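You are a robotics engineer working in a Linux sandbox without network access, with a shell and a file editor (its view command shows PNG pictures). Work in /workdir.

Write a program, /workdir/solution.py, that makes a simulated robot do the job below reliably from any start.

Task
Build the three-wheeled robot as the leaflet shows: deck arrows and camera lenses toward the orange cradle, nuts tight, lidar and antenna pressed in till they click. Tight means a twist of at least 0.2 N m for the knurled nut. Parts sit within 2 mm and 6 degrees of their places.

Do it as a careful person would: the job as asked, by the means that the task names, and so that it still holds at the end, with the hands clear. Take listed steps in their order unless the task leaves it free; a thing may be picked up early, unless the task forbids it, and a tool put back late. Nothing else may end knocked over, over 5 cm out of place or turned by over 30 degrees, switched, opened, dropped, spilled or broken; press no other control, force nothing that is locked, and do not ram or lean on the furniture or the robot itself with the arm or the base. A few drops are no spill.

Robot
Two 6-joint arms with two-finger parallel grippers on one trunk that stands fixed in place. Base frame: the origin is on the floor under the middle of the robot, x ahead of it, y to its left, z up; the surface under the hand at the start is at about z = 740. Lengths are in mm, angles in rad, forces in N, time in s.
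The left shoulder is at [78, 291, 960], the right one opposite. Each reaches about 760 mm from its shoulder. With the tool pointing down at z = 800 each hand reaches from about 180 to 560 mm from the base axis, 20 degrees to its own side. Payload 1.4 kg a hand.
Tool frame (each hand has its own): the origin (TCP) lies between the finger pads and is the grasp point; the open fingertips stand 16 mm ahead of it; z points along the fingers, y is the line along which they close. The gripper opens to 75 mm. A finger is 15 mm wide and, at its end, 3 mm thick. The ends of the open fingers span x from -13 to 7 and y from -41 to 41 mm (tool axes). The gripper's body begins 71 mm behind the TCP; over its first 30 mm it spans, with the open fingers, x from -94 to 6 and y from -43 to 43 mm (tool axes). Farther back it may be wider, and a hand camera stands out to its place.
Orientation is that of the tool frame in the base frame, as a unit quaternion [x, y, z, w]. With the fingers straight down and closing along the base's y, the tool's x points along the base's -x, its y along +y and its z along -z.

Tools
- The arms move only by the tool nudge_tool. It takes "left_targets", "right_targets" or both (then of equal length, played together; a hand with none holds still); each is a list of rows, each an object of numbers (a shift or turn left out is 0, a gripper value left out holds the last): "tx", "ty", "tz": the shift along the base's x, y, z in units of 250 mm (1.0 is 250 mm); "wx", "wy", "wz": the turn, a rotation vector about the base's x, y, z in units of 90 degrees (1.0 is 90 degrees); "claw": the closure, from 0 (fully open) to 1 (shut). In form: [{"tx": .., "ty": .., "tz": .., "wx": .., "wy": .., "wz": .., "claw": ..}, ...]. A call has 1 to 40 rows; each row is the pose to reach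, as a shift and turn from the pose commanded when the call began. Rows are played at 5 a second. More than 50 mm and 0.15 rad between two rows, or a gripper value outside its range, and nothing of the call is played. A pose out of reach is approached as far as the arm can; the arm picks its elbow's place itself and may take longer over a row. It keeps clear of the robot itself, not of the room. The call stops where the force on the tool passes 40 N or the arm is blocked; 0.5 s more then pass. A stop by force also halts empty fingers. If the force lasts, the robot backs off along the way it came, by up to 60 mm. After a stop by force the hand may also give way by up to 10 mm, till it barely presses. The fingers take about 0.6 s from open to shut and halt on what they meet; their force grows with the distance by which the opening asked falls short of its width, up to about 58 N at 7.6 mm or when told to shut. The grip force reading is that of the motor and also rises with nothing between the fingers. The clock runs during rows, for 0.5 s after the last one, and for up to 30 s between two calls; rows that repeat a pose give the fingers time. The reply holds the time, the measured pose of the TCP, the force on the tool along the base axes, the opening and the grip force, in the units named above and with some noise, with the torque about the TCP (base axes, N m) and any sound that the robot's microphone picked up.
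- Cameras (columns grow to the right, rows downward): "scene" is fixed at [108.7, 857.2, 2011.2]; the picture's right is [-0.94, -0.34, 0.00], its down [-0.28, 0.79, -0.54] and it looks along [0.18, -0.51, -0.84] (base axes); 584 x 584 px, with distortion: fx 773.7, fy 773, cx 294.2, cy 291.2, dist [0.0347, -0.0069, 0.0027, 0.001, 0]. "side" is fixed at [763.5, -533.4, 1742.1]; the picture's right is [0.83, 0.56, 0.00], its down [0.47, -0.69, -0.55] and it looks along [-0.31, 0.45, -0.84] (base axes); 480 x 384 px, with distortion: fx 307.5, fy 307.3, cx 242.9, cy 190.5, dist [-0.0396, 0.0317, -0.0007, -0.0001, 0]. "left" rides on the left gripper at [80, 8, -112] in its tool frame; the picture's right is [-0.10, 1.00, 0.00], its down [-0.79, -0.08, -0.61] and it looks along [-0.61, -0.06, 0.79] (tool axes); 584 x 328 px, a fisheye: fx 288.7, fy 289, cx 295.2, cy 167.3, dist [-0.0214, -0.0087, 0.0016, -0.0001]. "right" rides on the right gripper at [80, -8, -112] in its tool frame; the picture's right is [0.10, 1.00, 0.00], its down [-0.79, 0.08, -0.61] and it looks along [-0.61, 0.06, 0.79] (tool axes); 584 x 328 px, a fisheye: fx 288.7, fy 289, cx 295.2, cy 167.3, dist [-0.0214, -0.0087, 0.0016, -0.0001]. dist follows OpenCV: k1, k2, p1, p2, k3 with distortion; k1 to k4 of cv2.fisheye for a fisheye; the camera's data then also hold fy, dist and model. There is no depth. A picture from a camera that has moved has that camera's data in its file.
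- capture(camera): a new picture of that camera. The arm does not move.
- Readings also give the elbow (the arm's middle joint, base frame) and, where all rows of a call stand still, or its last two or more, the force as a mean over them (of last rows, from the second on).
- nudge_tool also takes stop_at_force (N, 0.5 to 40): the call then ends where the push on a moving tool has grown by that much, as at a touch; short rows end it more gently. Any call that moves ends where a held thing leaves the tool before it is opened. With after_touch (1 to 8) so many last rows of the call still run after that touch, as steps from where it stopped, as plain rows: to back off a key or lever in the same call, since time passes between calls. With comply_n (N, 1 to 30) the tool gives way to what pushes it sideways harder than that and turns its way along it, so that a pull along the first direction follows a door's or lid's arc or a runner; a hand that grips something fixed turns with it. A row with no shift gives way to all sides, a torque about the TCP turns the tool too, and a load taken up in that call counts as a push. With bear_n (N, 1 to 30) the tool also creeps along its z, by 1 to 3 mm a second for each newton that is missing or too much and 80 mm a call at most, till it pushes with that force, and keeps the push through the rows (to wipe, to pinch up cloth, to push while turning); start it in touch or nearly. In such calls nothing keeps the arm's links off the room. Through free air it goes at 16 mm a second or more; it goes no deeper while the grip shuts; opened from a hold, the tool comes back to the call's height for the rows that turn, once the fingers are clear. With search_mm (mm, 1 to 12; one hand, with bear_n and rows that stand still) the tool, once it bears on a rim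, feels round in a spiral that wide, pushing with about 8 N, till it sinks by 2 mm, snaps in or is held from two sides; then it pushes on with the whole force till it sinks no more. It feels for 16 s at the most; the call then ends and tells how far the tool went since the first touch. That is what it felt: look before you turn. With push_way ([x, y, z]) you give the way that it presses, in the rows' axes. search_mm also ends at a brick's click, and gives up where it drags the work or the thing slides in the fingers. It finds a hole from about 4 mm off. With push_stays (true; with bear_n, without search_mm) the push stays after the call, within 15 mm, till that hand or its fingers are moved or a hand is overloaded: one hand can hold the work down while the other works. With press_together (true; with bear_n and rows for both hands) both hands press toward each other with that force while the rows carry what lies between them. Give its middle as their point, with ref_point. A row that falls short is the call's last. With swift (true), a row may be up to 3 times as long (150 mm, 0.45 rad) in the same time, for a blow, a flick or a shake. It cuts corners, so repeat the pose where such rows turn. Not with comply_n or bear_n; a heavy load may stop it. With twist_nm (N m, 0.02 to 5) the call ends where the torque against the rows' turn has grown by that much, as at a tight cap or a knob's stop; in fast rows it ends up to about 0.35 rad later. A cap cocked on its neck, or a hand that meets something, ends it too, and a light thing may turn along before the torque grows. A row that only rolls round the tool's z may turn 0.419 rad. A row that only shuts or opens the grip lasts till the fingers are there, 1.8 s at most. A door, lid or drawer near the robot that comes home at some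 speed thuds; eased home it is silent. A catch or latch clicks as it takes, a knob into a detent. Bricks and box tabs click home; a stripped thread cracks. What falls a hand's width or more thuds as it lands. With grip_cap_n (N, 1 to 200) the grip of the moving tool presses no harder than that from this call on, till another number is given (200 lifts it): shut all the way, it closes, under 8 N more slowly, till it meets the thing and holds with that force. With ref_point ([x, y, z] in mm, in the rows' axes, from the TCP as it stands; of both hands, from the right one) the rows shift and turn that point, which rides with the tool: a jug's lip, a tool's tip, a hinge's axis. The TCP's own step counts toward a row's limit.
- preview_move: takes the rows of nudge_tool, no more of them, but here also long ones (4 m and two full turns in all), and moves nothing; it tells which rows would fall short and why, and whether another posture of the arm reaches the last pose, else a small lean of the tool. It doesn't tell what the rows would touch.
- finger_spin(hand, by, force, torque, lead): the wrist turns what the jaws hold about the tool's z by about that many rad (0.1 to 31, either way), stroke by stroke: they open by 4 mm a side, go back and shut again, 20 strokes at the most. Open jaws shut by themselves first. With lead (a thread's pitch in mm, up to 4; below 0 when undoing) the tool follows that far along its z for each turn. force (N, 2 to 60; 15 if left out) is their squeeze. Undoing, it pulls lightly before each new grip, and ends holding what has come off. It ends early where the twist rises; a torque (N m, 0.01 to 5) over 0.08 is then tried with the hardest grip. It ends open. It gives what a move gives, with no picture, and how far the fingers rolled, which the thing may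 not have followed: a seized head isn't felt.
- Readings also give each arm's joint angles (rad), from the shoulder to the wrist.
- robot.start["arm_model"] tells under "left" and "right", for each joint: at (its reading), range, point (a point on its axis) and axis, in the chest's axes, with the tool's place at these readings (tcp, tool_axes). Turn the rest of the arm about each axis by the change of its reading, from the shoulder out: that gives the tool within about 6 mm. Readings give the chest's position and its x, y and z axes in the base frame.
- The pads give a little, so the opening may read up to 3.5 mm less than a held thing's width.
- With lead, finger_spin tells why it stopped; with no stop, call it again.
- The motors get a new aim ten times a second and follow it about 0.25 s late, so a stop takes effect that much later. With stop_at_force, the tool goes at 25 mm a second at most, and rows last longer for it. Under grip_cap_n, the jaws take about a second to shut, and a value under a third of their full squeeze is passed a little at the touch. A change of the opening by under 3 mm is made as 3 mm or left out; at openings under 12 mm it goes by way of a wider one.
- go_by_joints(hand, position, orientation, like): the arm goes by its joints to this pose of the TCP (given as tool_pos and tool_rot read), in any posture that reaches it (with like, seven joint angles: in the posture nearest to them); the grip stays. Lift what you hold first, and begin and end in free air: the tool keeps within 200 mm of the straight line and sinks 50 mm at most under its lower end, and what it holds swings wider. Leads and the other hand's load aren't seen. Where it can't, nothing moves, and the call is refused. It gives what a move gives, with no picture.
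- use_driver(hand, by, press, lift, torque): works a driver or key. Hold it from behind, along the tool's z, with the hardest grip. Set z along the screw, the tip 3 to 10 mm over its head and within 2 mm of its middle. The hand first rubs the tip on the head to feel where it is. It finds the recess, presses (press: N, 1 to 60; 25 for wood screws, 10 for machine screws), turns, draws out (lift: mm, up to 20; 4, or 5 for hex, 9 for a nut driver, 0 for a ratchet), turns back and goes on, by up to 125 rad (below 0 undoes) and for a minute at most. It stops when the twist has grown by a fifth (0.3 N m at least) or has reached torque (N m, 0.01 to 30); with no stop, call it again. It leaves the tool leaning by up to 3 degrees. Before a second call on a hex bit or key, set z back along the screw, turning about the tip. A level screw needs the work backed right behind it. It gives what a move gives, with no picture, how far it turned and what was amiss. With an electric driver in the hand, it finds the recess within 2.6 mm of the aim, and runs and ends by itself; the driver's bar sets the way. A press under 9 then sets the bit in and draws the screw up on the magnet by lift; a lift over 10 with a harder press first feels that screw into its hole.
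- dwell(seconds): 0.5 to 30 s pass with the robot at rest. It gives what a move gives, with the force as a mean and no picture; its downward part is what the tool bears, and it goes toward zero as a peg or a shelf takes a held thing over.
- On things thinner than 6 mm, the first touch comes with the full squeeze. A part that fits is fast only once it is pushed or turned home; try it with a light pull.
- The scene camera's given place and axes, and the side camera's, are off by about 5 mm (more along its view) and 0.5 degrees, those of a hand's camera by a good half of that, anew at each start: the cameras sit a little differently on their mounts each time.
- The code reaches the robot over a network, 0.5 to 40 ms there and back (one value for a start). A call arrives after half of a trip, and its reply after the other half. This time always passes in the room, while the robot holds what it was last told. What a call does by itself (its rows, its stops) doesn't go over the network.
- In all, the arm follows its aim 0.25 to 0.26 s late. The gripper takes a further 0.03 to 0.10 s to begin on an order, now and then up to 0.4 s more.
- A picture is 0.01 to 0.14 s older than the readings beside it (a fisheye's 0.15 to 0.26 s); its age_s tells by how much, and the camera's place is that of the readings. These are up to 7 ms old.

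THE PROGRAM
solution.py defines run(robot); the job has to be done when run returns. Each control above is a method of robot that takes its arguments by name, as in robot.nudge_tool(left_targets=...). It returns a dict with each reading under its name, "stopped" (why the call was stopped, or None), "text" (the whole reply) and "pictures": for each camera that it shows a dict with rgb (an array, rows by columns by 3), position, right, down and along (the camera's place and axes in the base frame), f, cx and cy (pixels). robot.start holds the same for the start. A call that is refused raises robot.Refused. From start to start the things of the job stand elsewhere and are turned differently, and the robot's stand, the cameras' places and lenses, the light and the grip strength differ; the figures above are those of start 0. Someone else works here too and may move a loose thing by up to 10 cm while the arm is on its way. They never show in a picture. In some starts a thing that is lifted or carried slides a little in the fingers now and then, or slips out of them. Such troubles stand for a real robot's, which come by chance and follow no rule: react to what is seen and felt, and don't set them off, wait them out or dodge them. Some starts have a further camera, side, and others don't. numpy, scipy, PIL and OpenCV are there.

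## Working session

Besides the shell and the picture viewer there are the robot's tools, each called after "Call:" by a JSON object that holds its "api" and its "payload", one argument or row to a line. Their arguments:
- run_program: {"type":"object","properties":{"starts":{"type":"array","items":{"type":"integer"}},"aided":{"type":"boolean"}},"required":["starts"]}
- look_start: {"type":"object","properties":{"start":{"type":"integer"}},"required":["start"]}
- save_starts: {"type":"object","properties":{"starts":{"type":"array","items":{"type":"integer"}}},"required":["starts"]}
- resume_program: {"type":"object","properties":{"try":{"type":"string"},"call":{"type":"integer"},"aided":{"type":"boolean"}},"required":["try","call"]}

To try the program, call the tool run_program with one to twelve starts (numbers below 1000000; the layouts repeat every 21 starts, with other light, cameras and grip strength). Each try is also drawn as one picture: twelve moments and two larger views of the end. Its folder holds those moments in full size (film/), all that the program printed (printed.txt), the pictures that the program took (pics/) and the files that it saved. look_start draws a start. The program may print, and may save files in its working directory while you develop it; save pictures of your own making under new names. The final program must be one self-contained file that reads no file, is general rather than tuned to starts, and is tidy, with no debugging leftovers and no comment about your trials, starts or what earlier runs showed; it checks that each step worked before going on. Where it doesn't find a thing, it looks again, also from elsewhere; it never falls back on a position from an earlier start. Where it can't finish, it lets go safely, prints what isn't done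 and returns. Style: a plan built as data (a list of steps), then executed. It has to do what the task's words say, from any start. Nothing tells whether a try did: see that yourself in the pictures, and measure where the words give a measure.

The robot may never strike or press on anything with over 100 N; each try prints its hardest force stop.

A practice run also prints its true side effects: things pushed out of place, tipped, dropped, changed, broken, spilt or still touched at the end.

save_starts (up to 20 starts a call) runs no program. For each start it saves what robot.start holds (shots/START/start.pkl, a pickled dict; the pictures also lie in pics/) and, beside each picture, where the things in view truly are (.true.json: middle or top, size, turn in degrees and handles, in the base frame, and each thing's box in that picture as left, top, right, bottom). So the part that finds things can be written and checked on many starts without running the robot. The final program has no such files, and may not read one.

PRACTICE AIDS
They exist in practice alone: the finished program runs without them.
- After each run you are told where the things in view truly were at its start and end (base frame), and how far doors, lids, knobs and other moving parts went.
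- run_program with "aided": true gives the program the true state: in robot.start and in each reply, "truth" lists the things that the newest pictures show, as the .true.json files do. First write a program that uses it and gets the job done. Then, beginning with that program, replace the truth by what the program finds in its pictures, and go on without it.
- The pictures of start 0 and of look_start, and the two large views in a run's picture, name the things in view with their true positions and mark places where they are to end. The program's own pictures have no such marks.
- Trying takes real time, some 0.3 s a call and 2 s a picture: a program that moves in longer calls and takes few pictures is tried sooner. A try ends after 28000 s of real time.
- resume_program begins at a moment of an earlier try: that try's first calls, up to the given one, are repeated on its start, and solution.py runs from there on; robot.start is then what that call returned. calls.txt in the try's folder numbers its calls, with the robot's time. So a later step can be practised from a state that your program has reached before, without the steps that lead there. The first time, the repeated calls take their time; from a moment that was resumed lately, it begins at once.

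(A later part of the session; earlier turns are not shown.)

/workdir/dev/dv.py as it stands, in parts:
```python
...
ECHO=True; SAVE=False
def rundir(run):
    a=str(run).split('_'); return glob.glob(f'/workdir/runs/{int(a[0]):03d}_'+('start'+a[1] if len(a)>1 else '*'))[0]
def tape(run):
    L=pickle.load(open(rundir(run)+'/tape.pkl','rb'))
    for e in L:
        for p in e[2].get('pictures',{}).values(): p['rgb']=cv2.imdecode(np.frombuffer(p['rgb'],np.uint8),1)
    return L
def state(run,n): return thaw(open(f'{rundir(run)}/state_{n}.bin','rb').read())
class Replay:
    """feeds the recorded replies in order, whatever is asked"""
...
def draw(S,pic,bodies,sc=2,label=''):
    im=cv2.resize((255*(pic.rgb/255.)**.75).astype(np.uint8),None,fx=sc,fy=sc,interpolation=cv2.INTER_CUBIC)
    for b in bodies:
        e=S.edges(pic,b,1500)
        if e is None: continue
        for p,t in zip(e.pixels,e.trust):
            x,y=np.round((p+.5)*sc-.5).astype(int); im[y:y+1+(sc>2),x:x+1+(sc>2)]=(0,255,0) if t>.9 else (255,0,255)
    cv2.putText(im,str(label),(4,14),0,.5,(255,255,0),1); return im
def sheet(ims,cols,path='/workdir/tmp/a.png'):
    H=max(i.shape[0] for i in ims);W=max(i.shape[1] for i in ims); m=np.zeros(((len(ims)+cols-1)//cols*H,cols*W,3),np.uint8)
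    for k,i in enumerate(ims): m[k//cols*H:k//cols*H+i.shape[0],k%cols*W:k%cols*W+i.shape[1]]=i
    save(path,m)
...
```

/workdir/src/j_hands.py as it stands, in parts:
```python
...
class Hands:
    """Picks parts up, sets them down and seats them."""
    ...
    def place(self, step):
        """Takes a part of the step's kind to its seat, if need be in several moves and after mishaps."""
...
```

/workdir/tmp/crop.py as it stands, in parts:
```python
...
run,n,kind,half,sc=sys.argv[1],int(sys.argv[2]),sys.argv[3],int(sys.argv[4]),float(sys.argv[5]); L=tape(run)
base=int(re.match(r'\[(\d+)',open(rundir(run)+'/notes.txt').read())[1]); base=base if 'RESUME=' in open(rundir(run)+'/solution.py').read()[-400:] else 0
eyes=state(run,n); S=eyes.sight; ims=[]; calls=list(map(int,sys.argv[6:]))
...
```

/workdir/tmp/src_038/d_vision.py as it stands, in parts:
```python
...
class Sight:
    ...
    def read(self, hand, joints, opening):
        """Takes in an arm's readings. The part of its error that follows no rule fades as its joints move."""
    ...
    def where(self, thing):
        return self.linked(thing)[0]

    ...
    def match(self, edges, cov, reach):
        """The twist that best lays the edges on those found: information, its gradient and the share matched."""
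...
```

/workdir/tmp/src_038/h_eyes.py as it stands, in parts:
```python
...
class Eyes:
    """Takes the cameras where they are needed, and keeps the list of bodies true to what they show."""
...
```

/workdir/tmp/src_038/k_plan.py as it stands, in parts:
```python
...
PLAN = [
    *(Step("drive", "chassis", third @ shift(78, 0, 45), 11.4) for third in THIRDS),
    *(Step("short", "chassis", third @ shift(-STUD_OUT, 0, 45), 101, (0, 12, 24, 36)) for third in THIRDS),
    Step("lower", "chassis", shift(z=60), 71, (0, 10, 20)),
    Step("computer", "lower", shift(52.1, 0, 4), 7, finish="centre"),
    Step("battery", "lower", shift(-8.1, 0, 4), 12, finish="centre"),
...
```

```bash
cd /workdir; cat tmp/rp3.py; cat dev/dv.py; sed -n 1,500p src/d_vision.py
```

```text
"""rp3.py RUN checkpoint stop step : replays with the run's own sources, drawing every see trial"""
import sys,glob
SRC=sys.argv[5] if len(sys.argv)>5 else '/workdir/src'
exec(open('/workdir/dev/dv.py').read().replace("'/workdir/src/*.py'","SRC+'/*.py'")); ECHO=False
run,cp,stop,k=sys.argv[1],int(sys.argv[2]),int(sys.argv[3]),int(sys.argv[4])
L=tape(run); R=Replay(L,cp,stop); eyes=state(run,cp); eyes.rig.robot=R; H=Hands(eyes); S=eyes.sight
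ims=[]; saved=[]
orig=Hands.see
def see(self,arm,cameras):
    before=freeze((self.eyes,arm)) if False else None
    orig(self,arm,cameras)
    body=arm.load
    for p in self.eyes.album[-len(cameras):]:
        c=p.pixels(carry(inverse(S.where(p)),carry(S.where(body),body.shape.middle))); sc=5
        im=draw(S,p,[body],sc); x,y=(c*sc).astype(int); x=np.clip(x,220,im.shape[1]-220); y=np.clip(y,220,im.shape[0]-220)
        im=im[y-220:y+220,x-220:x+220].copy(); cv2.putText(im,f'{R.i} {p.camera}',(4,14),0,.5,(255,255,0),1); ims.append(im)
    print(R.i,'in hand',S.belief.values[body][:3,3],S.belief.values[body][:3,2])
Hands.see=see
try: H.place(PLAN[k])
except Replay.End: pass
print('\n'.join(n for n in _NOTES if ' see ' in n or 'fit' in n and PLAN[k].kind in n)[-3500:])
sheet(ims,4)
import sys,pickle,glob,json,time,os
sys.path.insert(0,'/workdir/dev')
for f in sorted(glob.glob('/workdir/src/*.py'))+['/workdir/dev/tail.py']: exec(compile(open(f).read(),f,'exec'))
from base import runlog,pics,load,things,save
ECHO=True; SAVE=False
def rundir(run):
    a=str(run).split('_'); return glob.glob(f'/workdir/runs/{int(a[0]):03d}_'+('start'+a[1] if len(a)>1 else '*'))[0]
def tape(run):
    L=pickle.load(open(rundir(run)+'/tape.pkl','rb'))
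    for e in L:
        for p in e[2].get('pictures',{}).values(): p['rgb']=cv2.imdecode(np.frombuffer(p['rgb'],np.uint8),1)
    return L
def state(run,n): return thaw(open(f'{rundir(run)}/state_{n}.bin','rb').read())
class Replay:
    """feeds the recorded replies in order, whatever is asked"""
    class Refused(Exception): pass
    class End(BaseException): pass
    def __init__(s,L,i=0,stop=None): s.L=L; s.i=i; s.start=L[i][2]; s.stop=stop or len(L)-1
    def __getattr__(s,name):
        def call(**kw):
            if s.i>=s.stop: raise Replay.End()
            s.i+=1; e=s.L[s.i]
            assert e[0]==name and set(e[1])>={k for k in kw if 'targets' in k} and e[1].get('camera')==kw.get('camera'),(s.i,e[0],list(e[1]),name,list(kw))
            return e[2]
        return call
def rd(S,r):
    for h in HANDS:
        q=np.array(r[h+'_joint angles']); s=SIDE[h]; q=np.array([s*q[0],q[1],q[3],q[4],s*(q[5]-np.pi/2),s*q[6]])
        S.read(h,q,r[h+'_gripper_width'])
def draw(S,pic,bodies,sc=2,label=''):
    im=cv2.resize((255*(pic.rgb/255.)**.75).astype(np.uint8),None,fx=sc,fy=sc,interpolation=cv2.INTER_CUBIC)
    for b in bodies:
        e=S.edges(pic,b,1500)
        if e is None: continue
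        for p,t in zip(e.pixels,e.trust):
            x,y=np.round((p+.5)*sc-.5).astype(int); im[y:y+1+(sc>2),x:x+1+(sc>2)]=(0,255,0) if t>.9 else (255,0,255)
    cv2.putText(im,str(label),(4,14),0,.5,(255,255,0),1); return im
def sheet(ims,cols,path='/workdir/tmp/a.png'):
    H=max(i.shape[0] for i in ims);W=max(i.shape[1] for i in ims); m=np.zeros(((len(ims)+cols-1)//cols*H,cols*W,3),np.uint8)
    for k,i in enumerate(ims): m[k//cols*H:k//cols*H+i.shape[0],k%cols*W:k%cols*W+i.shape[1]]=i
    save(path,m)
def truthpose(t):
    n=t['name']; c=np.array(t['centre']); Y=turn('z',radians(t['yaw'])); P=pose(at=c)@Y
    if n=='drive unit': return 'drive',P@turn('y',-radians(min(t['tilt'],11.5)))@shift(6)
    if 'spacer' in n: return n.split()[0],P@turn('x',radians(t['tilt']))
    if 'deck' in n: return n.split()[0],P@turn('z',-np.pi/2)@shift(z=-t['size'][2]/2)
    k={'robot battery':'battery','robot computer':'computer','stereo camera':'stereo','knurled nut':'nut'}[n]
    return k,P@turn('z',-np.pi/2)@shift(z=-t['size'][2]/2)
CENTRES={0:(425,-20),4:(475,-70),6:(475,30)}
def centre(lay):
    if lay%21 in CENTRES: return CENTRES[lay%21]
    c=[t['centre'] for t in things(lay%21) if t['name']=='upper deck'][0]; return c[0]-45,c[1]+235

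def views(run):
    """yields (index, camera, picture data, last readings) and every reading in between via cb"""
    L=tape(run); return L
class Feed:
    """walks a tape: readings go into the rig, pictures are returned"""
    def __init__(s,run,rig=None,i=0):
        s.L=tape(run); s.i=i; s.start=s.L[0][2]; s.rig=rig or Rig(s); s.S=s.rig.sight
    def next(s):
        while s.i+1<len(s.L):
            s.i+=1; n,kw,r,_=s.L[s.i]
            if n=='capture': return s.S.take(kw['camera'],r['pictures'][kw['camera']])
            if 'refused' not in r: s.rig.take_in(r)
def last_state(run):
    return state(run,max(int(f.split('_')[-1][:-4]) for f in glob.glob(rundir(run)+'/state_*.bin')))
def start_of(run): return int(rundir(run).split('start')[-1])
# ---------------------------------------------------------------- pictures

class Picture:
    """One picture with its lens, and with what the arms hid from it."""

    def __init__(self, camera, data):
        self.camera, self.rgb = camera, np.asarray(data["rgb"])
        self.focal = np.array([data["f"], data.get("fy", data["f"])])
        self.centre = np.array([data["cx"], data["cy"]])
        self.fisheye = data.get("model") == "fisheye"
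        self.dist = np.asarray(data.get("dist", np.zeros(5)), float)
        u, _, v = np.linalg.svd(np.array([data["right"], data["down"], data["along"]], float).T)
        self.read_pose = pose(u @ v, data["position"])
        self.size = np.array(self.rgb.shape[1::-1])
        self.tones = self.posture = None
        self.fingers, self.hands, self.links = [], [], np.zeros((0, 4))

    def balance(self, bench_colour):
        smooth = cv2.GaussianBlur(self.rgb.astype(np.float32), (0, 0), 0.6)
        self.tones = (smooth / bench_colour @ TO_TONES).astype(np.float32)

    def pixels(self, points):
        """Pixels of points that are given in the camera's frame."""
        k = self.dist
        if self.fisheye:
            off = np.hypot(points[..., 0], points[..., 1]) + 1e-9
            angle = np.minimum(np.arctan2(off, points[..., 2]), 1.4)
            flat = points[..., :2] * (angle * np.polyval([*k[3::-1], 1], angle ** 2) / off)[..., None]
        else:
            x, y = (np.clip(points[..., i] / np.maximum(points[..., 2], 1e-3), -1.3, 1.3) for i in (0, 1))
            r2 = x * x + y * y
            gain = np.polyval([k[4], k[1], k[0], 1], r2)
            flat = np.stack([x * gain + 2 * k[2] * x * y + k[3] * (r2 + 2 * x * x),
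                             y * gain + k[2] * (r2 + 2 * y * y) + 2 * k[3] * x * y], -1)
        return flat * self.focal + self.centre

    def rays(self, pixels):
        matrix = np.array([[self.focal[0], 0, self.centre[0]], [0, self.focal[1], self.centre[1]], [0, 0, 1]])
        undo = cv2.fisheye.undistortPoints if self.fisheye else cv2.undistortPoints
        flat = undo(np.ascontiguousarray(pixels, float).reshape(-1, 1, 2), matrix, self.dist)[:, 0]
        return unit(np.c_[flat, np.ones(len(flat))])

    def shows(self, pixels, border=3, vignette=True):
        inside = ((pixels > border) & (pixels < self.size - 1 - border)).all(-1)
        if self.fisheye and vignette:
            inside &= norm((pixels - self.centre) / self.focal, axis=-1) < 0.98
        return inside


def sample(image, pixels):
    """The image's values at a two-dimensional array of pixels."""
    pixels = np.asarray(pixels, np.float32)
    return cv2.remap(image, pixels[..., 0], pixels[..., 1], cv2.INTER_LINEAR, borderMode=cv2.BORDER_REPLICATE)


def explained(seen, expected, material):
    """Like likeness, but a face may also lie in shadow, or something unknown may cover it."""
    plain = (material == MATERIAL["bench"]) | (material == MATERIAL["fixture"])
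    dimmed = expected - np.where(plain, 0.24, 0.45)[..., None].astype(np.float32) * np.array([1, 0, 0], np.float32)
    shadow = np.where(plain, MATERIAL["shadow"], material)
    anything = 2.6 - 8 * (abs(seen[..., 1]) + abs(seen[..., 2])).clip(0, 0.3)
    return np.maximum(np.maximum(likeness(seen, expected, material), likeness(seen, dimmed, shadow) - 1), anything)


# ---------------------------------------------------------------- what is known, and how well

# How far the joints truly are from their readings, as mean and spread in degrees: a fixed zero, sag for
# each N m of load, play against the last motion, and a rest that follows no rule.
JOINT_ERRORS = {
    "zero": ((0, 0, 0, 0, 0, 0), (0.6, 0.6, 0.7, 2.6, 2.2, 2.6)),
    "sag": ((0, 0.03, 0, 0.7, 1.0, 0), (0, 0.04, 0.08, 0.3, 0.6, 0)),
    "play": ((-0.15, -0.04, -0.03, -0.25, -0.1, -0.25), (0.07, 0.07, 0.07, 0.2, 0.1, 0.15)),
    "rest": ((0, 0, 0, 0, 0, 0), (0.08, 0.08, 0.1, 0.25, 0.15, 0.15)),
}
EDGE_COUNT, EDGE_NOISE = 30, 0.45
GRAIN = 0.65  # Close up, edges are measured in steps of this length, and not in pixels.


class Belief:
    """A Kalman filter over named blocks of six numbers, each a pose or a plain vector."""

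    def __init__(self):
        self.values, self.slots, self.cov = {}, {}, np.zeros((0, 0))

    def copy(self):
        twin = Belief()
        twin.values, twin.slots, twin.cov = dict(self.values), dict(self.slots), self.cov.copy()
        return twin

    def span(self, name):
        return slice(6 * self.slots[name], 6 * self.slots[name] + 6)

    def put(self, name, value, cov, follows=None):
        """(Re)defines a block whose error is noise of this covariance plus a linear map of other blocks' errors."""
        if name not in self.slots:
            self.slots[name] = min(set(range(len(self.slots) + 1)) - set(self.slots.values()))
            self.cov = np.pad(self.cov, (0, max(0, 6 * self.slots[name] + 6 - len(self.cov))))
        mapping = self.matrix(follows or {})
        cross, span = mapping @ self.cov, self.span(name)
        self.cov[span], self.cov[:, span] = cross, cross.T
        self.cov[span, span] = cross @ mapping.T + cov
        self.values[name] = value

    def loosen(self, name, cov):
        self.cov[self.span(name), self.span(name)] += cov

    def drop(self, name):
        self.slots.pop(name, None)
        self.values.pop(name, None)

    def matrix(self, parts):
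        out = np.zeros((6, len(self.cov)))
        for name, part in parts.items():
            out[:, self.span(name)] += part
        return out

    def observe(self, matrix, surprise, noise):
        """Takes in a measurement of a linear map of the error."""
        cross = self.cov @ matrix.T
        gain = cross @ np.linalg.inv(matrix @ cross + noise)
        self.values = self.stepped(self.values, gain @ surprise)
        self.cov -= gain @ cross.T

    def stepped(self, values, step):
        return {name: twisted(value, step[self.span(name)]) if value.ndim == 2 else value + step[self.span(name)]
                for name, value in values.items()}


@dataclass(eq=False)
class Body:
    """A rigid thing. Its pose is a block of the belief, in the base frame or in that of the hand that holds it."""
    kind: str
    shape: Shape
    hand: str = None
    seated: bool = False

    @property
    def name(self):
        return KINDS[self.kind].name


@dataclass
class Posture:
    """An arm as it was read, and the factors by which the blocks of its error model turn its joints."""
    hand: str
    joints: np.ndarray
    tool: np.ndarray
    factors: dict


@dataclass
class Edges:
    """Points on a body's visible edges, with the edges found across each of them in a picture."""
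    index: np.ndarray
    pixels: np.ndarray
    normals: np.ndarray
    slopes: np.ndarray
    steps: np.ndarray
    filters: np.ndarray
    trust: np.ndarray
    offsets: np.ndarray = None
    scores: np.ndarray = None


class Sight:
    """Keeps the belief about arms, cameras and bodies, and corrects it from pictures."""

    def __init__(self):
        self.belief, self.bodies, self.postures, self.openings = Belief(), [], {}, {}
        self.bench_colours, self.station = {}, shift(470, 0, BENCH)
        self.random = np.random.default_rng(1)
        self.fingers = {}
        for hand in HANDS:
            for block, (mean, sigma) in JOINT_ERRORS.items():
                self.belief.put((hand, block), radians(mean), np.diag(radians(sigma) ** 2))
            self.belief.put((hand, "base"), pose(at=arm_base(hand)) @ turn("y", radians(-0.85)), spread(8, 8, 3, 0.4, 0.5, 0.1))
            self.belief.put((hand, "mount"), np.eye(4), spread(1.8, 1.8, 3.5, 0.25, 0.25, 0.25))
            self.fingers[hand] = [Body(kind, SHAPES[kind], hand) for kind in ("finger+", "finger-", "palm")]
        self.add("trunk", np.eye(4), np.zeros((6, 6)))

    # ---- arms and cameras

    def read(self, hand, joints, opening):
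        """Takes in an arm's readings. The part of its error that follows no rule fades as its joints move."""
        old = self.postures.get(hand)
        play = np.zeros(6)
        if old:
            travel = joints - old.joints
            travel *= abs(travel) > 0.0015
            play = np.clip(old.factors[hand, "play"] + travel / 0.004, -1, 1)
            keep = np.exp(-abs(travel) / 0.25 - norm(travel) / 1.0 - 0.05 * (travel != 0))
            block = hand, "rest"
            self.belief.put(block, self.belief.values[block] * keep,
                            np.diag(radians(JOINT_ERRORS["rest"][1]) ** 2 * (1 - keep ** 2)), {block: np.diag(keep)})
        self.postures[hand] = Posture(hand, joints, tool_at(hand, joints), self.factors(hand, joints, play))
        self.openings[hand] = opening
        for body, side in zip(self.fingers[hand], (0.5, -0.5, 0)):
            self.belief.put(body, shift(y=side * opening), spread(0.1, 0.3, 0.1, 0.02, 0.02, 0.02))

    @staticmethod
    def factors(hand, joints, play):
        return {(hand, "zero"): np.ones(6), (hand, "sag"): gravity_load(hand, joints),
                (hand, "play"): play, (hand, "rest"): np.ones(6)}

    def joint_error(self, factors):
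        return sum(self.belief.values[block] * factor for block, factor in factors.items())

    def take(self, camera, data):
        picture = Picture(camera, data)
        if camera in HANDS:
            now = self.postures[camera]
            rest = camera, "rest"
            self.belief.put(picture, self.belief.values[rest], np.diag(radians([0.02] * 6) ** 2), {rest: np.eye(6)})
            factors = {picture if block == rest else block: factor for block, factor in now.factors.items()}
            picture.posture = Posture(camera, now.joints, picture.read_pose, factors)
            picture.fingers = [(body.shape, inverse(picture.read_pose) @ now.tool @ self.belief.values[body])
                               for body in self.fingers[camera]]
        elif camera not in self.belief.values:
            self.belief.put(camera, np.eye(4), spread(5, 5, 8, 0.5, 0.5, 0.5))
        others = [hand for hand in HANDS if hand != camera]
        picture.hands = [(body.shape, self.where(body)) for hand in others for body in self.fingers[hand]]
< truncated lines 312-334 >
...: twist_at((stand @ frame @ local - self.belief.values[base])[:3, 3])}

    def stand(self, hand):
        """Takes poses from where the arm should stand to where it does."""
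        return self.belief.values[hand, "base"] @ pose(at=-arm_base(hand))

    def joints(self, hand):
        """The arm's true joint angles."""
        return self.postures[hand].joints + self.joint_error(self.postures[hand].factors)

    def linked(self, thing):
        """Pose of a body or of a picture's camera in the base frame, and its slopes by the blocks."""
        if isinstance(thing, Picture):
            block = (thing.camera, "mount") if thing.posture else thing.camera
            local = self.belief.values[block]
            parent, parts = self.true_frame(thing.posture, local) if thing.posture else (thing.read_pose, {})
        else:
            block, local = thing, self.belief.values[thing]
            parent, parts = self.true_frame(self.postures[thing.hand], local) if thing.hand else (np.eye(4), {})
        return parent @ local, {**parts, block: twist_axes(parent)}

    def where(self, thing):
        return self.linked(thing)[0]

    def tool(self, hand):
        return self.true_frame(self.postures[hand])[0]

    def relation(self, body, other):
        """Matrix from the belief's error to the body's twist against another thing, about the body's origin."""
        (frame, parts), (other_frame, other_parts) = self.linked(body), self.linked(other)
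        offset = frame[:3, 3] - other_frame[:3, 3]
        return self.belief.matrix(parts) - twist_at(offset) @ self.belief.matrix(other_parts)

    # ---- bodies

    def add(self, kind, frame, cov, follows=None):
        body = Body(kind, SHAPES[kind])
        self.bodies.append(body)
        self.belief.put(body, frame, cov, follows)
        return body

    def forget(self, thing):
        self.belief.drop(thing)
        if thing in self.bodies:
            self.bodies.remove(thing)

    def attach(self, body, hand, grasp):
        """The pads centre a part and turn it square to them; along them it stays as it was."""
        slip = twist_between(np.eye(4), inverse(self.tool(hand)) @ self.where(body) @ grasp) * (1, 0, 1, 0, 1, 0)
        body.hand = hand
        self.belief.put(body, twisted(np.eye(4), slip) @ inverse(grasp), np.zeros((6, 6)))
        self.loosen_grip(body, spread(1.2, 0.4, 1.2, 1.5, 2, 1.5))

    def loosen_grip(self, body, cov):
        lever = twist_at(self.belief.values[body][:3, 3])
        self.belief.loosen(body, lever @ cov @ lever.T)

    def release(self, body, cov):
        frame, parts = self.linked(body)
        body.hand = None
        self.belief.put(body, frame, cov, parts)

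    def tie(self, body, base, frame, cov):
        """Takes the body to be at this frame, give or take the covariance, and to share the errors of the base."""
        base_frame, parts = self.linked(base)
        lever = twist_at(frame[:3, 3] - base_frame[:3, 3])
        self.belief.put(body, frame, cov, {block: lever @ part for block, part in parts.items()})

    def nudge(self, bodies, step, cov):
        """Takes these bodies to have moved as one by this step, give or take a twist about the first."""
        origin, levers = self.where(bodies[0])[:3, 3], np.zeros((len(self.belief.cov), 6))
        for body in bodies:
            levers[self.belief.span(body)] = twist_at(self.where(body)[:3, 3] - origin)
            self.belief.values[body] = pose(at=step) @ self.belief.values[body]
        self.belief.cov += levers @ cov @ levers.T

    def on_bench(self, points, margin=5):
        spot = carry(inverse(self.station), points)[..., :2]
        return ((spot > BENCH_AREA[0] + margin) & (spot < BENCH_AREA[1] - margin)).all(-1)

    def cast(self, picture, rays, skip=None):
        """Depth, material and normal that each ray of the picture should meet."""
        camera = self.where(picture)
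        origin, ways = camera[:3, 3], rays @ camera[:3, :3].T
        depth = np.where(ways[:, 2] < -0.01, (BENCH - origin[2]) / np.minimum(ways[:, 2], -0.01), 1e5)
        spots = origin + ways * depth[:, None]
        beside_trunk = (spots[:, 0] < 205) & (abs(spots[:, 1]) < 460)
        material = np.select([~self.on_bench(spots), beside_trunk], [MATERIAL["unknown"], MATERIAL["gloom"]], MATERIAL["bench"])
        normal = np.tile(UP, (len(rays), 1))
        toward = picture.links[:, :3] - origin
        along = ways @ toward.T
        covered = (((toward ** 2).sum(1) - along ** 2 < (picture.links[:, 3] + 12) ** 2) & (along > 0)).any(1)
        depth[covered], material[covered] = 1, MATERIAL["unknown"]
        scene = [(body.shape, self.where(body)) for body in self.bodies if body is not skip] + picture.hands
        if picture.posture:
            unmounted = camera @ inverse(self.belief.values[picture.camera, "mount"])
            scene += [(shape, unmounted @ local) for shape, local in picture.fingers]
        for shape, frame in scene:
            toward = carry(frame, shape.middle) - origin
            along = ways @ toward
            near = np.flatnonzero((toward @ toward - along ** 2 < shape.radius ** 2) & (along > -shape.radius))
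            if len(near):
                far, stuff, facing = shape.hit(carry(inverse(frame), origin), ways[near] @ frame[:3, :3])
                closer = far < depth[near]
                near = near[closer]
                depth[near], material[near], normal[near] = far[closer], stuff[closer], facing[closer] @ frame[:3, :3].T
        return depth, material, normal

    def presence(self, picture, body):
        """How much better the picture's colours agree with the body than with its absence, and over how many pixels."""
        shape, frame, camera = body.shape, self.where(body), self.where(picture)
        relative = inverse(camera) @ frame
        points = carry(relative, shape.skin)
        rays, depth, pixels = unit(points), norm(points, axis=1), picture.pixels(points)
        facing = -(shape.skin_normals @ relative[:3, :3].T * rays).sum(1)
        seen = np.flatnonzero((facing > 0.1) & picture.shows(pixels))
        if len(seen):
            seen = seen[self.cast(picture, rays[seen])[0] > depth[seen] - 2]
        if not len(seen):
            return 0.0, 0.0
        found = shades(sample(picture.tones, pixels[None, seen])[0])
        _, behind, normal = self.cast(picture, rays[seen], body)
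        material = shape.skin_materials[seen]
        gain = (likeness(found, shades(lit(material, shape.skin_normals[seen] @ frame[2, :3])), material)
                - explained(found, shades(lit(behind, normal[:, 2])), behind))
        area = shape.skin_areas()[seen] * facing[seen] * (picture.focal[0] / depth[seen]) ** 2
        return np.clip(gain, -4, 6) @ area / area.sum(), area.sum()

    # ---- fitting a body to a picture

    def edges(self, picture, body, most=320):
        """The body's edges that the picture should show, with the step in tones that is expected across each."""
        shape, frame, camera = body.shape, self.where(body), self.where(picture)
        relative = inverse(camera) @ frame
        toward = shape.edge_points - inverse(relative)[:3, 3]
        front = [(faces * toward).sum(1) < 0 for faces in shape.edge_faces]
        index = np.flatnonzero(np.where(shape.edge_round, front[0] != front[1], front[0] | front[1]))
        points = carry(relative, shape.edge_points[index])
        pixels = picture.pixels(points)
        ways = picture.pixels(points + 0.2 * shape.edge_ways[index] @ relative[:3, :3].T) - pixels
        seen = np.flatnonzero(picture.shows(pixels) & (norm(ways, axis=1) * norm(points, axis=1) > 0.05 * picture.focal[0]))
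        grain = np.clip(GRAIN * picture.focal[0] / norm(points, axis=1), 1, 3)[:, None]
        cells = np.c_[pixels[seen] // (2.5 * np.median(grain)), np.arctan2(ways[seen, 1], ways[seen, 0]) % np.pi // 0.8]
        seen = seen[np.unique(cells, axis=0, return_index=True)[1]]
        seen = self.random.permutation(seen)[:3 * most]
        if len(seen):
            seen = seen[self.cast(picture, unit(points[seen]))[0] > norm(points[seen], axis=1) - 0.7][:int(1.4 * most)]
        if len(seen) < 6:
            return None
        index, points, pixels, grain = index[seen], points[seen], pixels[seen], grain[seen]
        normals = unit(ways[seen])[:, ::-1] * (1, -1) * grain
        beside = pixels + np.array([-1.6, -0.3, 0.3, 1.6])[:, None, None] * normals
        depth, material, facing = (a.reshape(4, len(seen), *a.shape[1:]) for a in self.cast(picture, picture.rays(beside)))
        tones = lit(material, facing[..., 2])
        steps = tones[2] - tones[1]
        varies = np.hypot(*(MATERIAL_TABLE[material[1:3], 3] * tones[1:3, :, 0] + 0.05))
        filters = steps / np.c_[varies, [0.12] * len(seen), [0.12] * len(seen)] ** 2
        trust = np.sqrt((filters * steps).sum(1))
        trust[(material == MATERIAL["rubber"]).any(0)] *= 0.3
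        real = (material[1] != material[2]) | ((facing[1] * facing[2]).sum(1) < 0.8) | (abs(depth[1] - depth[2]) > 6)
        clutter = norm(tones[0] - tones[1], axis=1) + norm(tones[3] - tones[2], axis=1)
        usable = real & (clutter < 0.6 * norm(steps, axis=1) + 0.05)
        gripper = material == MATERIAL["gripper"]
        usable &= gripper[1] != gripper[2] if body.kind.startswith("finger") else ~gripper.any(0)
        gradient = np.stack([(picture.pixels(points + 0.1 * way) - pixels) * 10 for way in camera[:3, :3]], -1)
        gradient = (gradient * normals[..., None]).sum(1) / grain ** 2
        slopes = np.c_[gradient, np.cross(carry(camera, points) - frame[:3, 3], gradient)]
        keep = np.flatnonzero(usable)[:most]
        if len(keep) < 6:
            return None
        return Edges(*(a[keep] for a in (index, pixels, normals, slopes, steps, filters, trust)))

    @staticmethod
    def search(picture, edges, reach):
        """Finds the likeliest few edges across each point."""
        offsets = np.arange(-reach - 1.5, reach + 1.6, 0.5)
        line = edges.pixels[:, None] + offsets[:, None] * edges.normals[:, None]
        along = (edges.normals[:, ::-1] * (1, -1))[:, None]
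        profile = sum(sample(picture.tones, line + k * along) for k in (-1, 0, 1)) / 3
        change = profile[:, 4:] - profile[:, :-4]
        sure = edges.trust > 0.9
        expected = np.maximum((edges.filters * edges.steps).sum(1), 1e-6)
        response = np.where(sure[:, None], (change * edges.filters[:, None]).sum(2) / (0.5 * expected[:, None]),
                            abs(change[..., 0]) / 0.2)
        before, middle, after = response[:, :-2], response[:, 1:-1], response[:, 2:]
        peak = (middle > before) & (middle >= after) & (middle > 0.12) & picture.shows(line[:, 3:-3], 1)
        exact = offsets[3:-3] + 0.25 * (after - before) / np.maximum(2 * middle - before - after, 1e-6)
        score = np.where(peak, np.tanh(1.6 * middle), 0)
        best = np.argsort(-score / (1 + (exact / (1.5 * reach)) ** 2), axis=1)[:, :3 if reach < 8 else 5]
        edges.offsets = np.clip(np.take_along_axis(exact, best, 1), -99, 99)
        edges.scores = np.take_along_axis(score, best, 1)

    def match(self, edges, cov, reach):
        """The twist that best lays the edges on those found: information, its gradient and the share matched."""
        weight = np.clip(edges.trust / 2, 0.25, 1)
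        weight *= min(1, EDGE_COUNT / weight.sum())
        root = np.linalg.cholesky(cov)
        slopes = edges.slopes @ root

        def agree(guesses, width):
            misses = edges.offsets - (guesses @ slopes.T)[..., None]
            fits = edges.scores / (1 + (misses / width) ** 2) ** 2
            best = fits.argmax(-1)[..., None]
            fits, misses = (np.take_along_axis(a, best, -1)[..., 0] for a in (fits, misses))
            return fits * weight, misses, 2 * fits @ weight - (guesses ** 2).sum(1) / 2

        guesses = np.zeros((1, 6))
        if reach > 6:
            tried = self.random.normal(size=(40 * int(reach), 6))
            guesses = np.vstack([guesses, tried[np.argsort(-agree(tried, max(2, reach / 6))[2])[:int(reach)]]])
        for width in np.r_[np.geomspace(max(2.5, reach / 5), 1.3, 8), 1.3, 1.3]:
            fits, misses, _ = agree(guesses, width)
            fits = fits / (EDGE_NOISE * width / 1.3) ** 2
            guesses = guesses + np.linalg.solve(np.einsum("gn,ni,nj->gij", fits, slopes, slopes, optimize=True) + np.eye(6),
                                                ((fits * misses) @ slopes - guesses)[..., None])[..., 0]
        fits, misses, merit = agree(guesses, 1.3)
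        best = merit.argmax()
        share = agree(guesses[best:best + 1], 2.0)[0].sum() / weight.sum()
        weighted = edges.slopes.T * fits[best] / EDGE_NOISE ** 2
        return weighted @ edges.slopes, weighted @ (misses[best] + slopes @ guesses[best]), share

    def fit(self, picture, body, least=0.45):
        """Corrects the belief by the body's edges in the picture, if at least that share of them is found.

        Gives the share, 0 if it is less, and None where the picture shows too little of the body.
        """
        belief = self.belief
        prior, step, slack = belief.values, np.zeros(len(belief.cov)), np.inf
        for _ in range(5):
            edges = self.edges(picture, body)
            if edges is None:
                belief.values = prior
                return None
            relation = self.relation(body, picture)
            cross = belief.cov @ relation.T
            cov, done = relation @ cross + spread(0.02, 0.02, 0.02, 0.01, 0.01, 0.01), relation @ step
            unsure = np.sqrt(np.percentile(((edges.slopes @ cov) * edges.slopes).sum(1), 80))
            if min(slack, unsure) > 7:
                step, slack = cross @ np.linalg.solve(cov, Canvas(self, picture, body).align(self, body, cov)), 4
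                belief.values = belief.stepped(prior, step)
                continue
            slack = min(slack, unsure)
            reach = np.ceil(2.8 * slack + 2.5)
            self.search(picture, edges, reach)
            information, gradient, share = self.match(edges, cov * (slack / unsure) ** 2, reach)
            gain = cross @ np.linalg.inv(np.eye(6) + information @ cov)
            step, slack = gain @ (gradient + information @ done), 1.2
            belief.values = belief.stepped(prior, step)
            if np.percentile(abs(edges.slopes @ (relation @ step - done)), 90) < 1.2:
                break
        if not body.kind.startswith("finger"): note("   fit", picture.camera, body.kind, share, len(edges.index), self.presence(picture, body), "moved", relation @ step * np.repeat([1, 57.3], 3), "sd", np.sqrt(np.diag(cov)) * np.repeat([1, 57.3], 3))  #dbg
        if share < least:
            belief.values = prior
            return 0.0
        belief.cov -= gain @ information @ cross.T
        belief.cov = (belief.cov + belief.cov.T) / 2
        return share
```

```bash
cd /workdir; cat > tmp/rp4.py <<'EOF'
"""rp4.py RUN checkpoint stop step [SRC]: replays a resumed or whole run, drawing the chassis after every shot"""
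import sys,glob,re
SRC=sys.argv[5] if len(sys.argv)>5 else '/workdir/src'
exec(open('/workdir/dev/dv.py').read().replace("'/workdir/src/*.py'","SRC+'/*.py'")); ECHO=False
run,cp,stop,k=sys.argv[1],int(sys.argv[2]),int(sys.argv[3]),int(sys.argv[4])
base=int(re.match(r'\[(\d+)',open(rundir(run)+'/notes.txt').read())[1]); base=base if base>20 else 0
L=tape(run); R=Replay(L,cp-base,stop-base); eyes=state(run,cp); eyes.rig.robot=R; H=Hands(eyes); S=eyes.sight
ims=[]
orig=Eyes.shoot
def shoot(self,camera):
    p=orig(self,camera)
    ims.append(draw(S,p,[self.chassis]+[b for b in S.bodies if b.kind==PLAN[k].kind],1.7,f'{R.i+base} {camera}'))
    print(R.i+base,camera,'chassis',S.where(self.chassis)[:3,3].round(1),'zero',np.degrees(S.belief.values[camera,'zero']).round(2),'rest',np.degrees(S.belief.values[camera,'rest']).round(2),'q',np.degrees(S.postures[camera].joints).round())
    return p
Eyes.shoot=shoot
try: H.place(PLAN[k])
except Replay.End: pass
print('\n'.join(n for n in _NOTES if 'fit' in n and 'chassis' in n)[-3500:])
sheet(ims[-int(os.environ.get('N',4)):],2)
EOF
python tmp/rp4.py 038 216 264 3 tmp/src_038 | sed 's/  */ /g'
```

```text
219 left chassis [530.8 81.4 740. ] zero [-0.09 -1.45 1.65 -8.01 0.07 1.15] rest [-0.03 0.06 0.1 0.32 -0.03 -0.15] q [-17. 25. 133. -5. 42. 42.]
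222 left chassis [531.1 81.5 740. ] zero [-0.08 -1.44 1.69 -7.82 0.09 1.18] rest [-0.1 0.14 0.17 -0.05 0.2 0.06] q [-17. 28. 132. -8. 43. 44.]
230 left chassis [531.1 81.4 740. ] zero [-0.07 -1.41 1.71 -7.75 0.08 1.18] rest [-0.04 0.08 0.14 0.23 -0.06 -0.06] q [-16. 25. 129. 2. 45. 49.]
233 left chassis [531.2 81.4 740. ] zero [-0.06 -1.42 1.61 -7.76 0.09 1.21] rest [-0.01 0.09 0.12 0.33 -0.1 0.11] q [-17. 42. 76. 19. 21. 16.]
237 left chassis [531.3 81.4 740. ] zero [-0.08 -1.4 1.57 -7.76 0.1 1.2 ] rest [-0.11 -0. 0.1 0.47 0.11 0.04] q [-16. 39. 85. 9. 21. 17.]
238 right chassis [531.3 81.4 740. ] zero [-0.43 0.16 -0. 0.38 -1.76 3.02] rest [-0.06 -0.01 -0.02 -0.08 0.02 0.06] q [ 28. 34. 70. 29. -30. 8.]
255 left chassis [531.6 81.1 740. ] zero [-0.07 -1.39 1.55 -7.77 0.11 1.2 ] rest [ 0.02 -0.04 0.05 0.39 0.11 -0.01] q [-17. 41. 77. 19. 21. 17.]
256 right chassis [531.4 81.2 740. ] zero [-0.44 0.15 -0.1 0.36 -1.78 3.01] rest [-0.05 0.11 0.06 -0.39 0.03 0.04] q [ 28. 34. 70. 29. -30. 8.]
260 left chassis [531.4 81.2 740. ] zero [-0.07 -1.38 1.55 -7.77 0.11 1.21] rest [ 0. -0. 0. 0.01 0.02 -0. ] q [-10. 57. 58. 49. 18. -57.]
263 left chassis [531.4 81.2 740. ] zero [-0.07 -1.38 1.55 -7.77 0.11 1.21] rest [ 0. -0. 0. 0. 0.01 -0. ] q [ -7. 60. 48. 57. 25. -56.]
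Trying again: the short spacer does not sit right.
[0 4s] fit left chassis 0.74 291 (3.51 7512.99) moved [ 3.41 -0.73 3.94 -0.17 -0.7 -0.43] sd [1.73 1.28 1.79 0.18 0.33 0.23]
[0 5s] fit left chassis 0.80 259 (3.57 6634.27) moved [ 1.69 1.73 0.43 0.03 -0.15 0.12] sd [1.03 0.7 1.15 0.11 0.22 0.14]
[0 5s] fit left chassis 0.83 320 (3.30 8892.01) moved [ 2.09 -1.79 2.94 -0.26 -0.48 -0.23] sd [1.57 1.09 1.6 0.16 0.31 0.17]
[0 5s] fit left chassis 0.65 164 (-0.28 2229.67) moved [ 3.35 -1.96 2.5 -0.34 -0.53 -0.01] sd [1.96 1.18 1.12 0.17 0.32 0.19]
[0 5s] fit left chassis 0.64 175 (0.46 2735.97) moved [ 3.82 1.08 0.55 0.01 -0.47 0.29] sd [1.71 0.93 1.06 0.15 0.29 0.17]
[0 6s] fit right chassis 0.76 69 (0.83 353.31) moved [-1.35 0.2 -0.6 -0.08 0.08 0.15] sd [2.29 1.52 1.51 0.19 0.31 0.2 ]
[0 6s] fit left chassis 0.70 154 (0.66 1747.35) moved [ 3.36 -1.07 0.61 -0.06 -0.5 0.28] sd [1.99 1.22 1.13 0.17 0.32 0.53]
[0 6s] fit right chassis 0.78 65 (0.59 320.18) moved [-0.7 -0.26 -0.48 -0.08 0.04 0.18] sd [0.79 0.63 0.65 0.1 0.13 0.42]
[0 6s] fit left chassis 0.16 320 (3.33 23590.92) moved [ 0.2 0.11 -0.03 0.01 -0.03 -0.28] sd [1.68 1.07 1.01 0.18 0.3 0.35]
[0 7s] fit left chassis 0.24 308 (3.04 18563.28) moved [-2.45 0.38 -0.46 0.06 0.35 -0.44] sd [1.74 1.09 1.02 0.18 0.31 0.35]
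```

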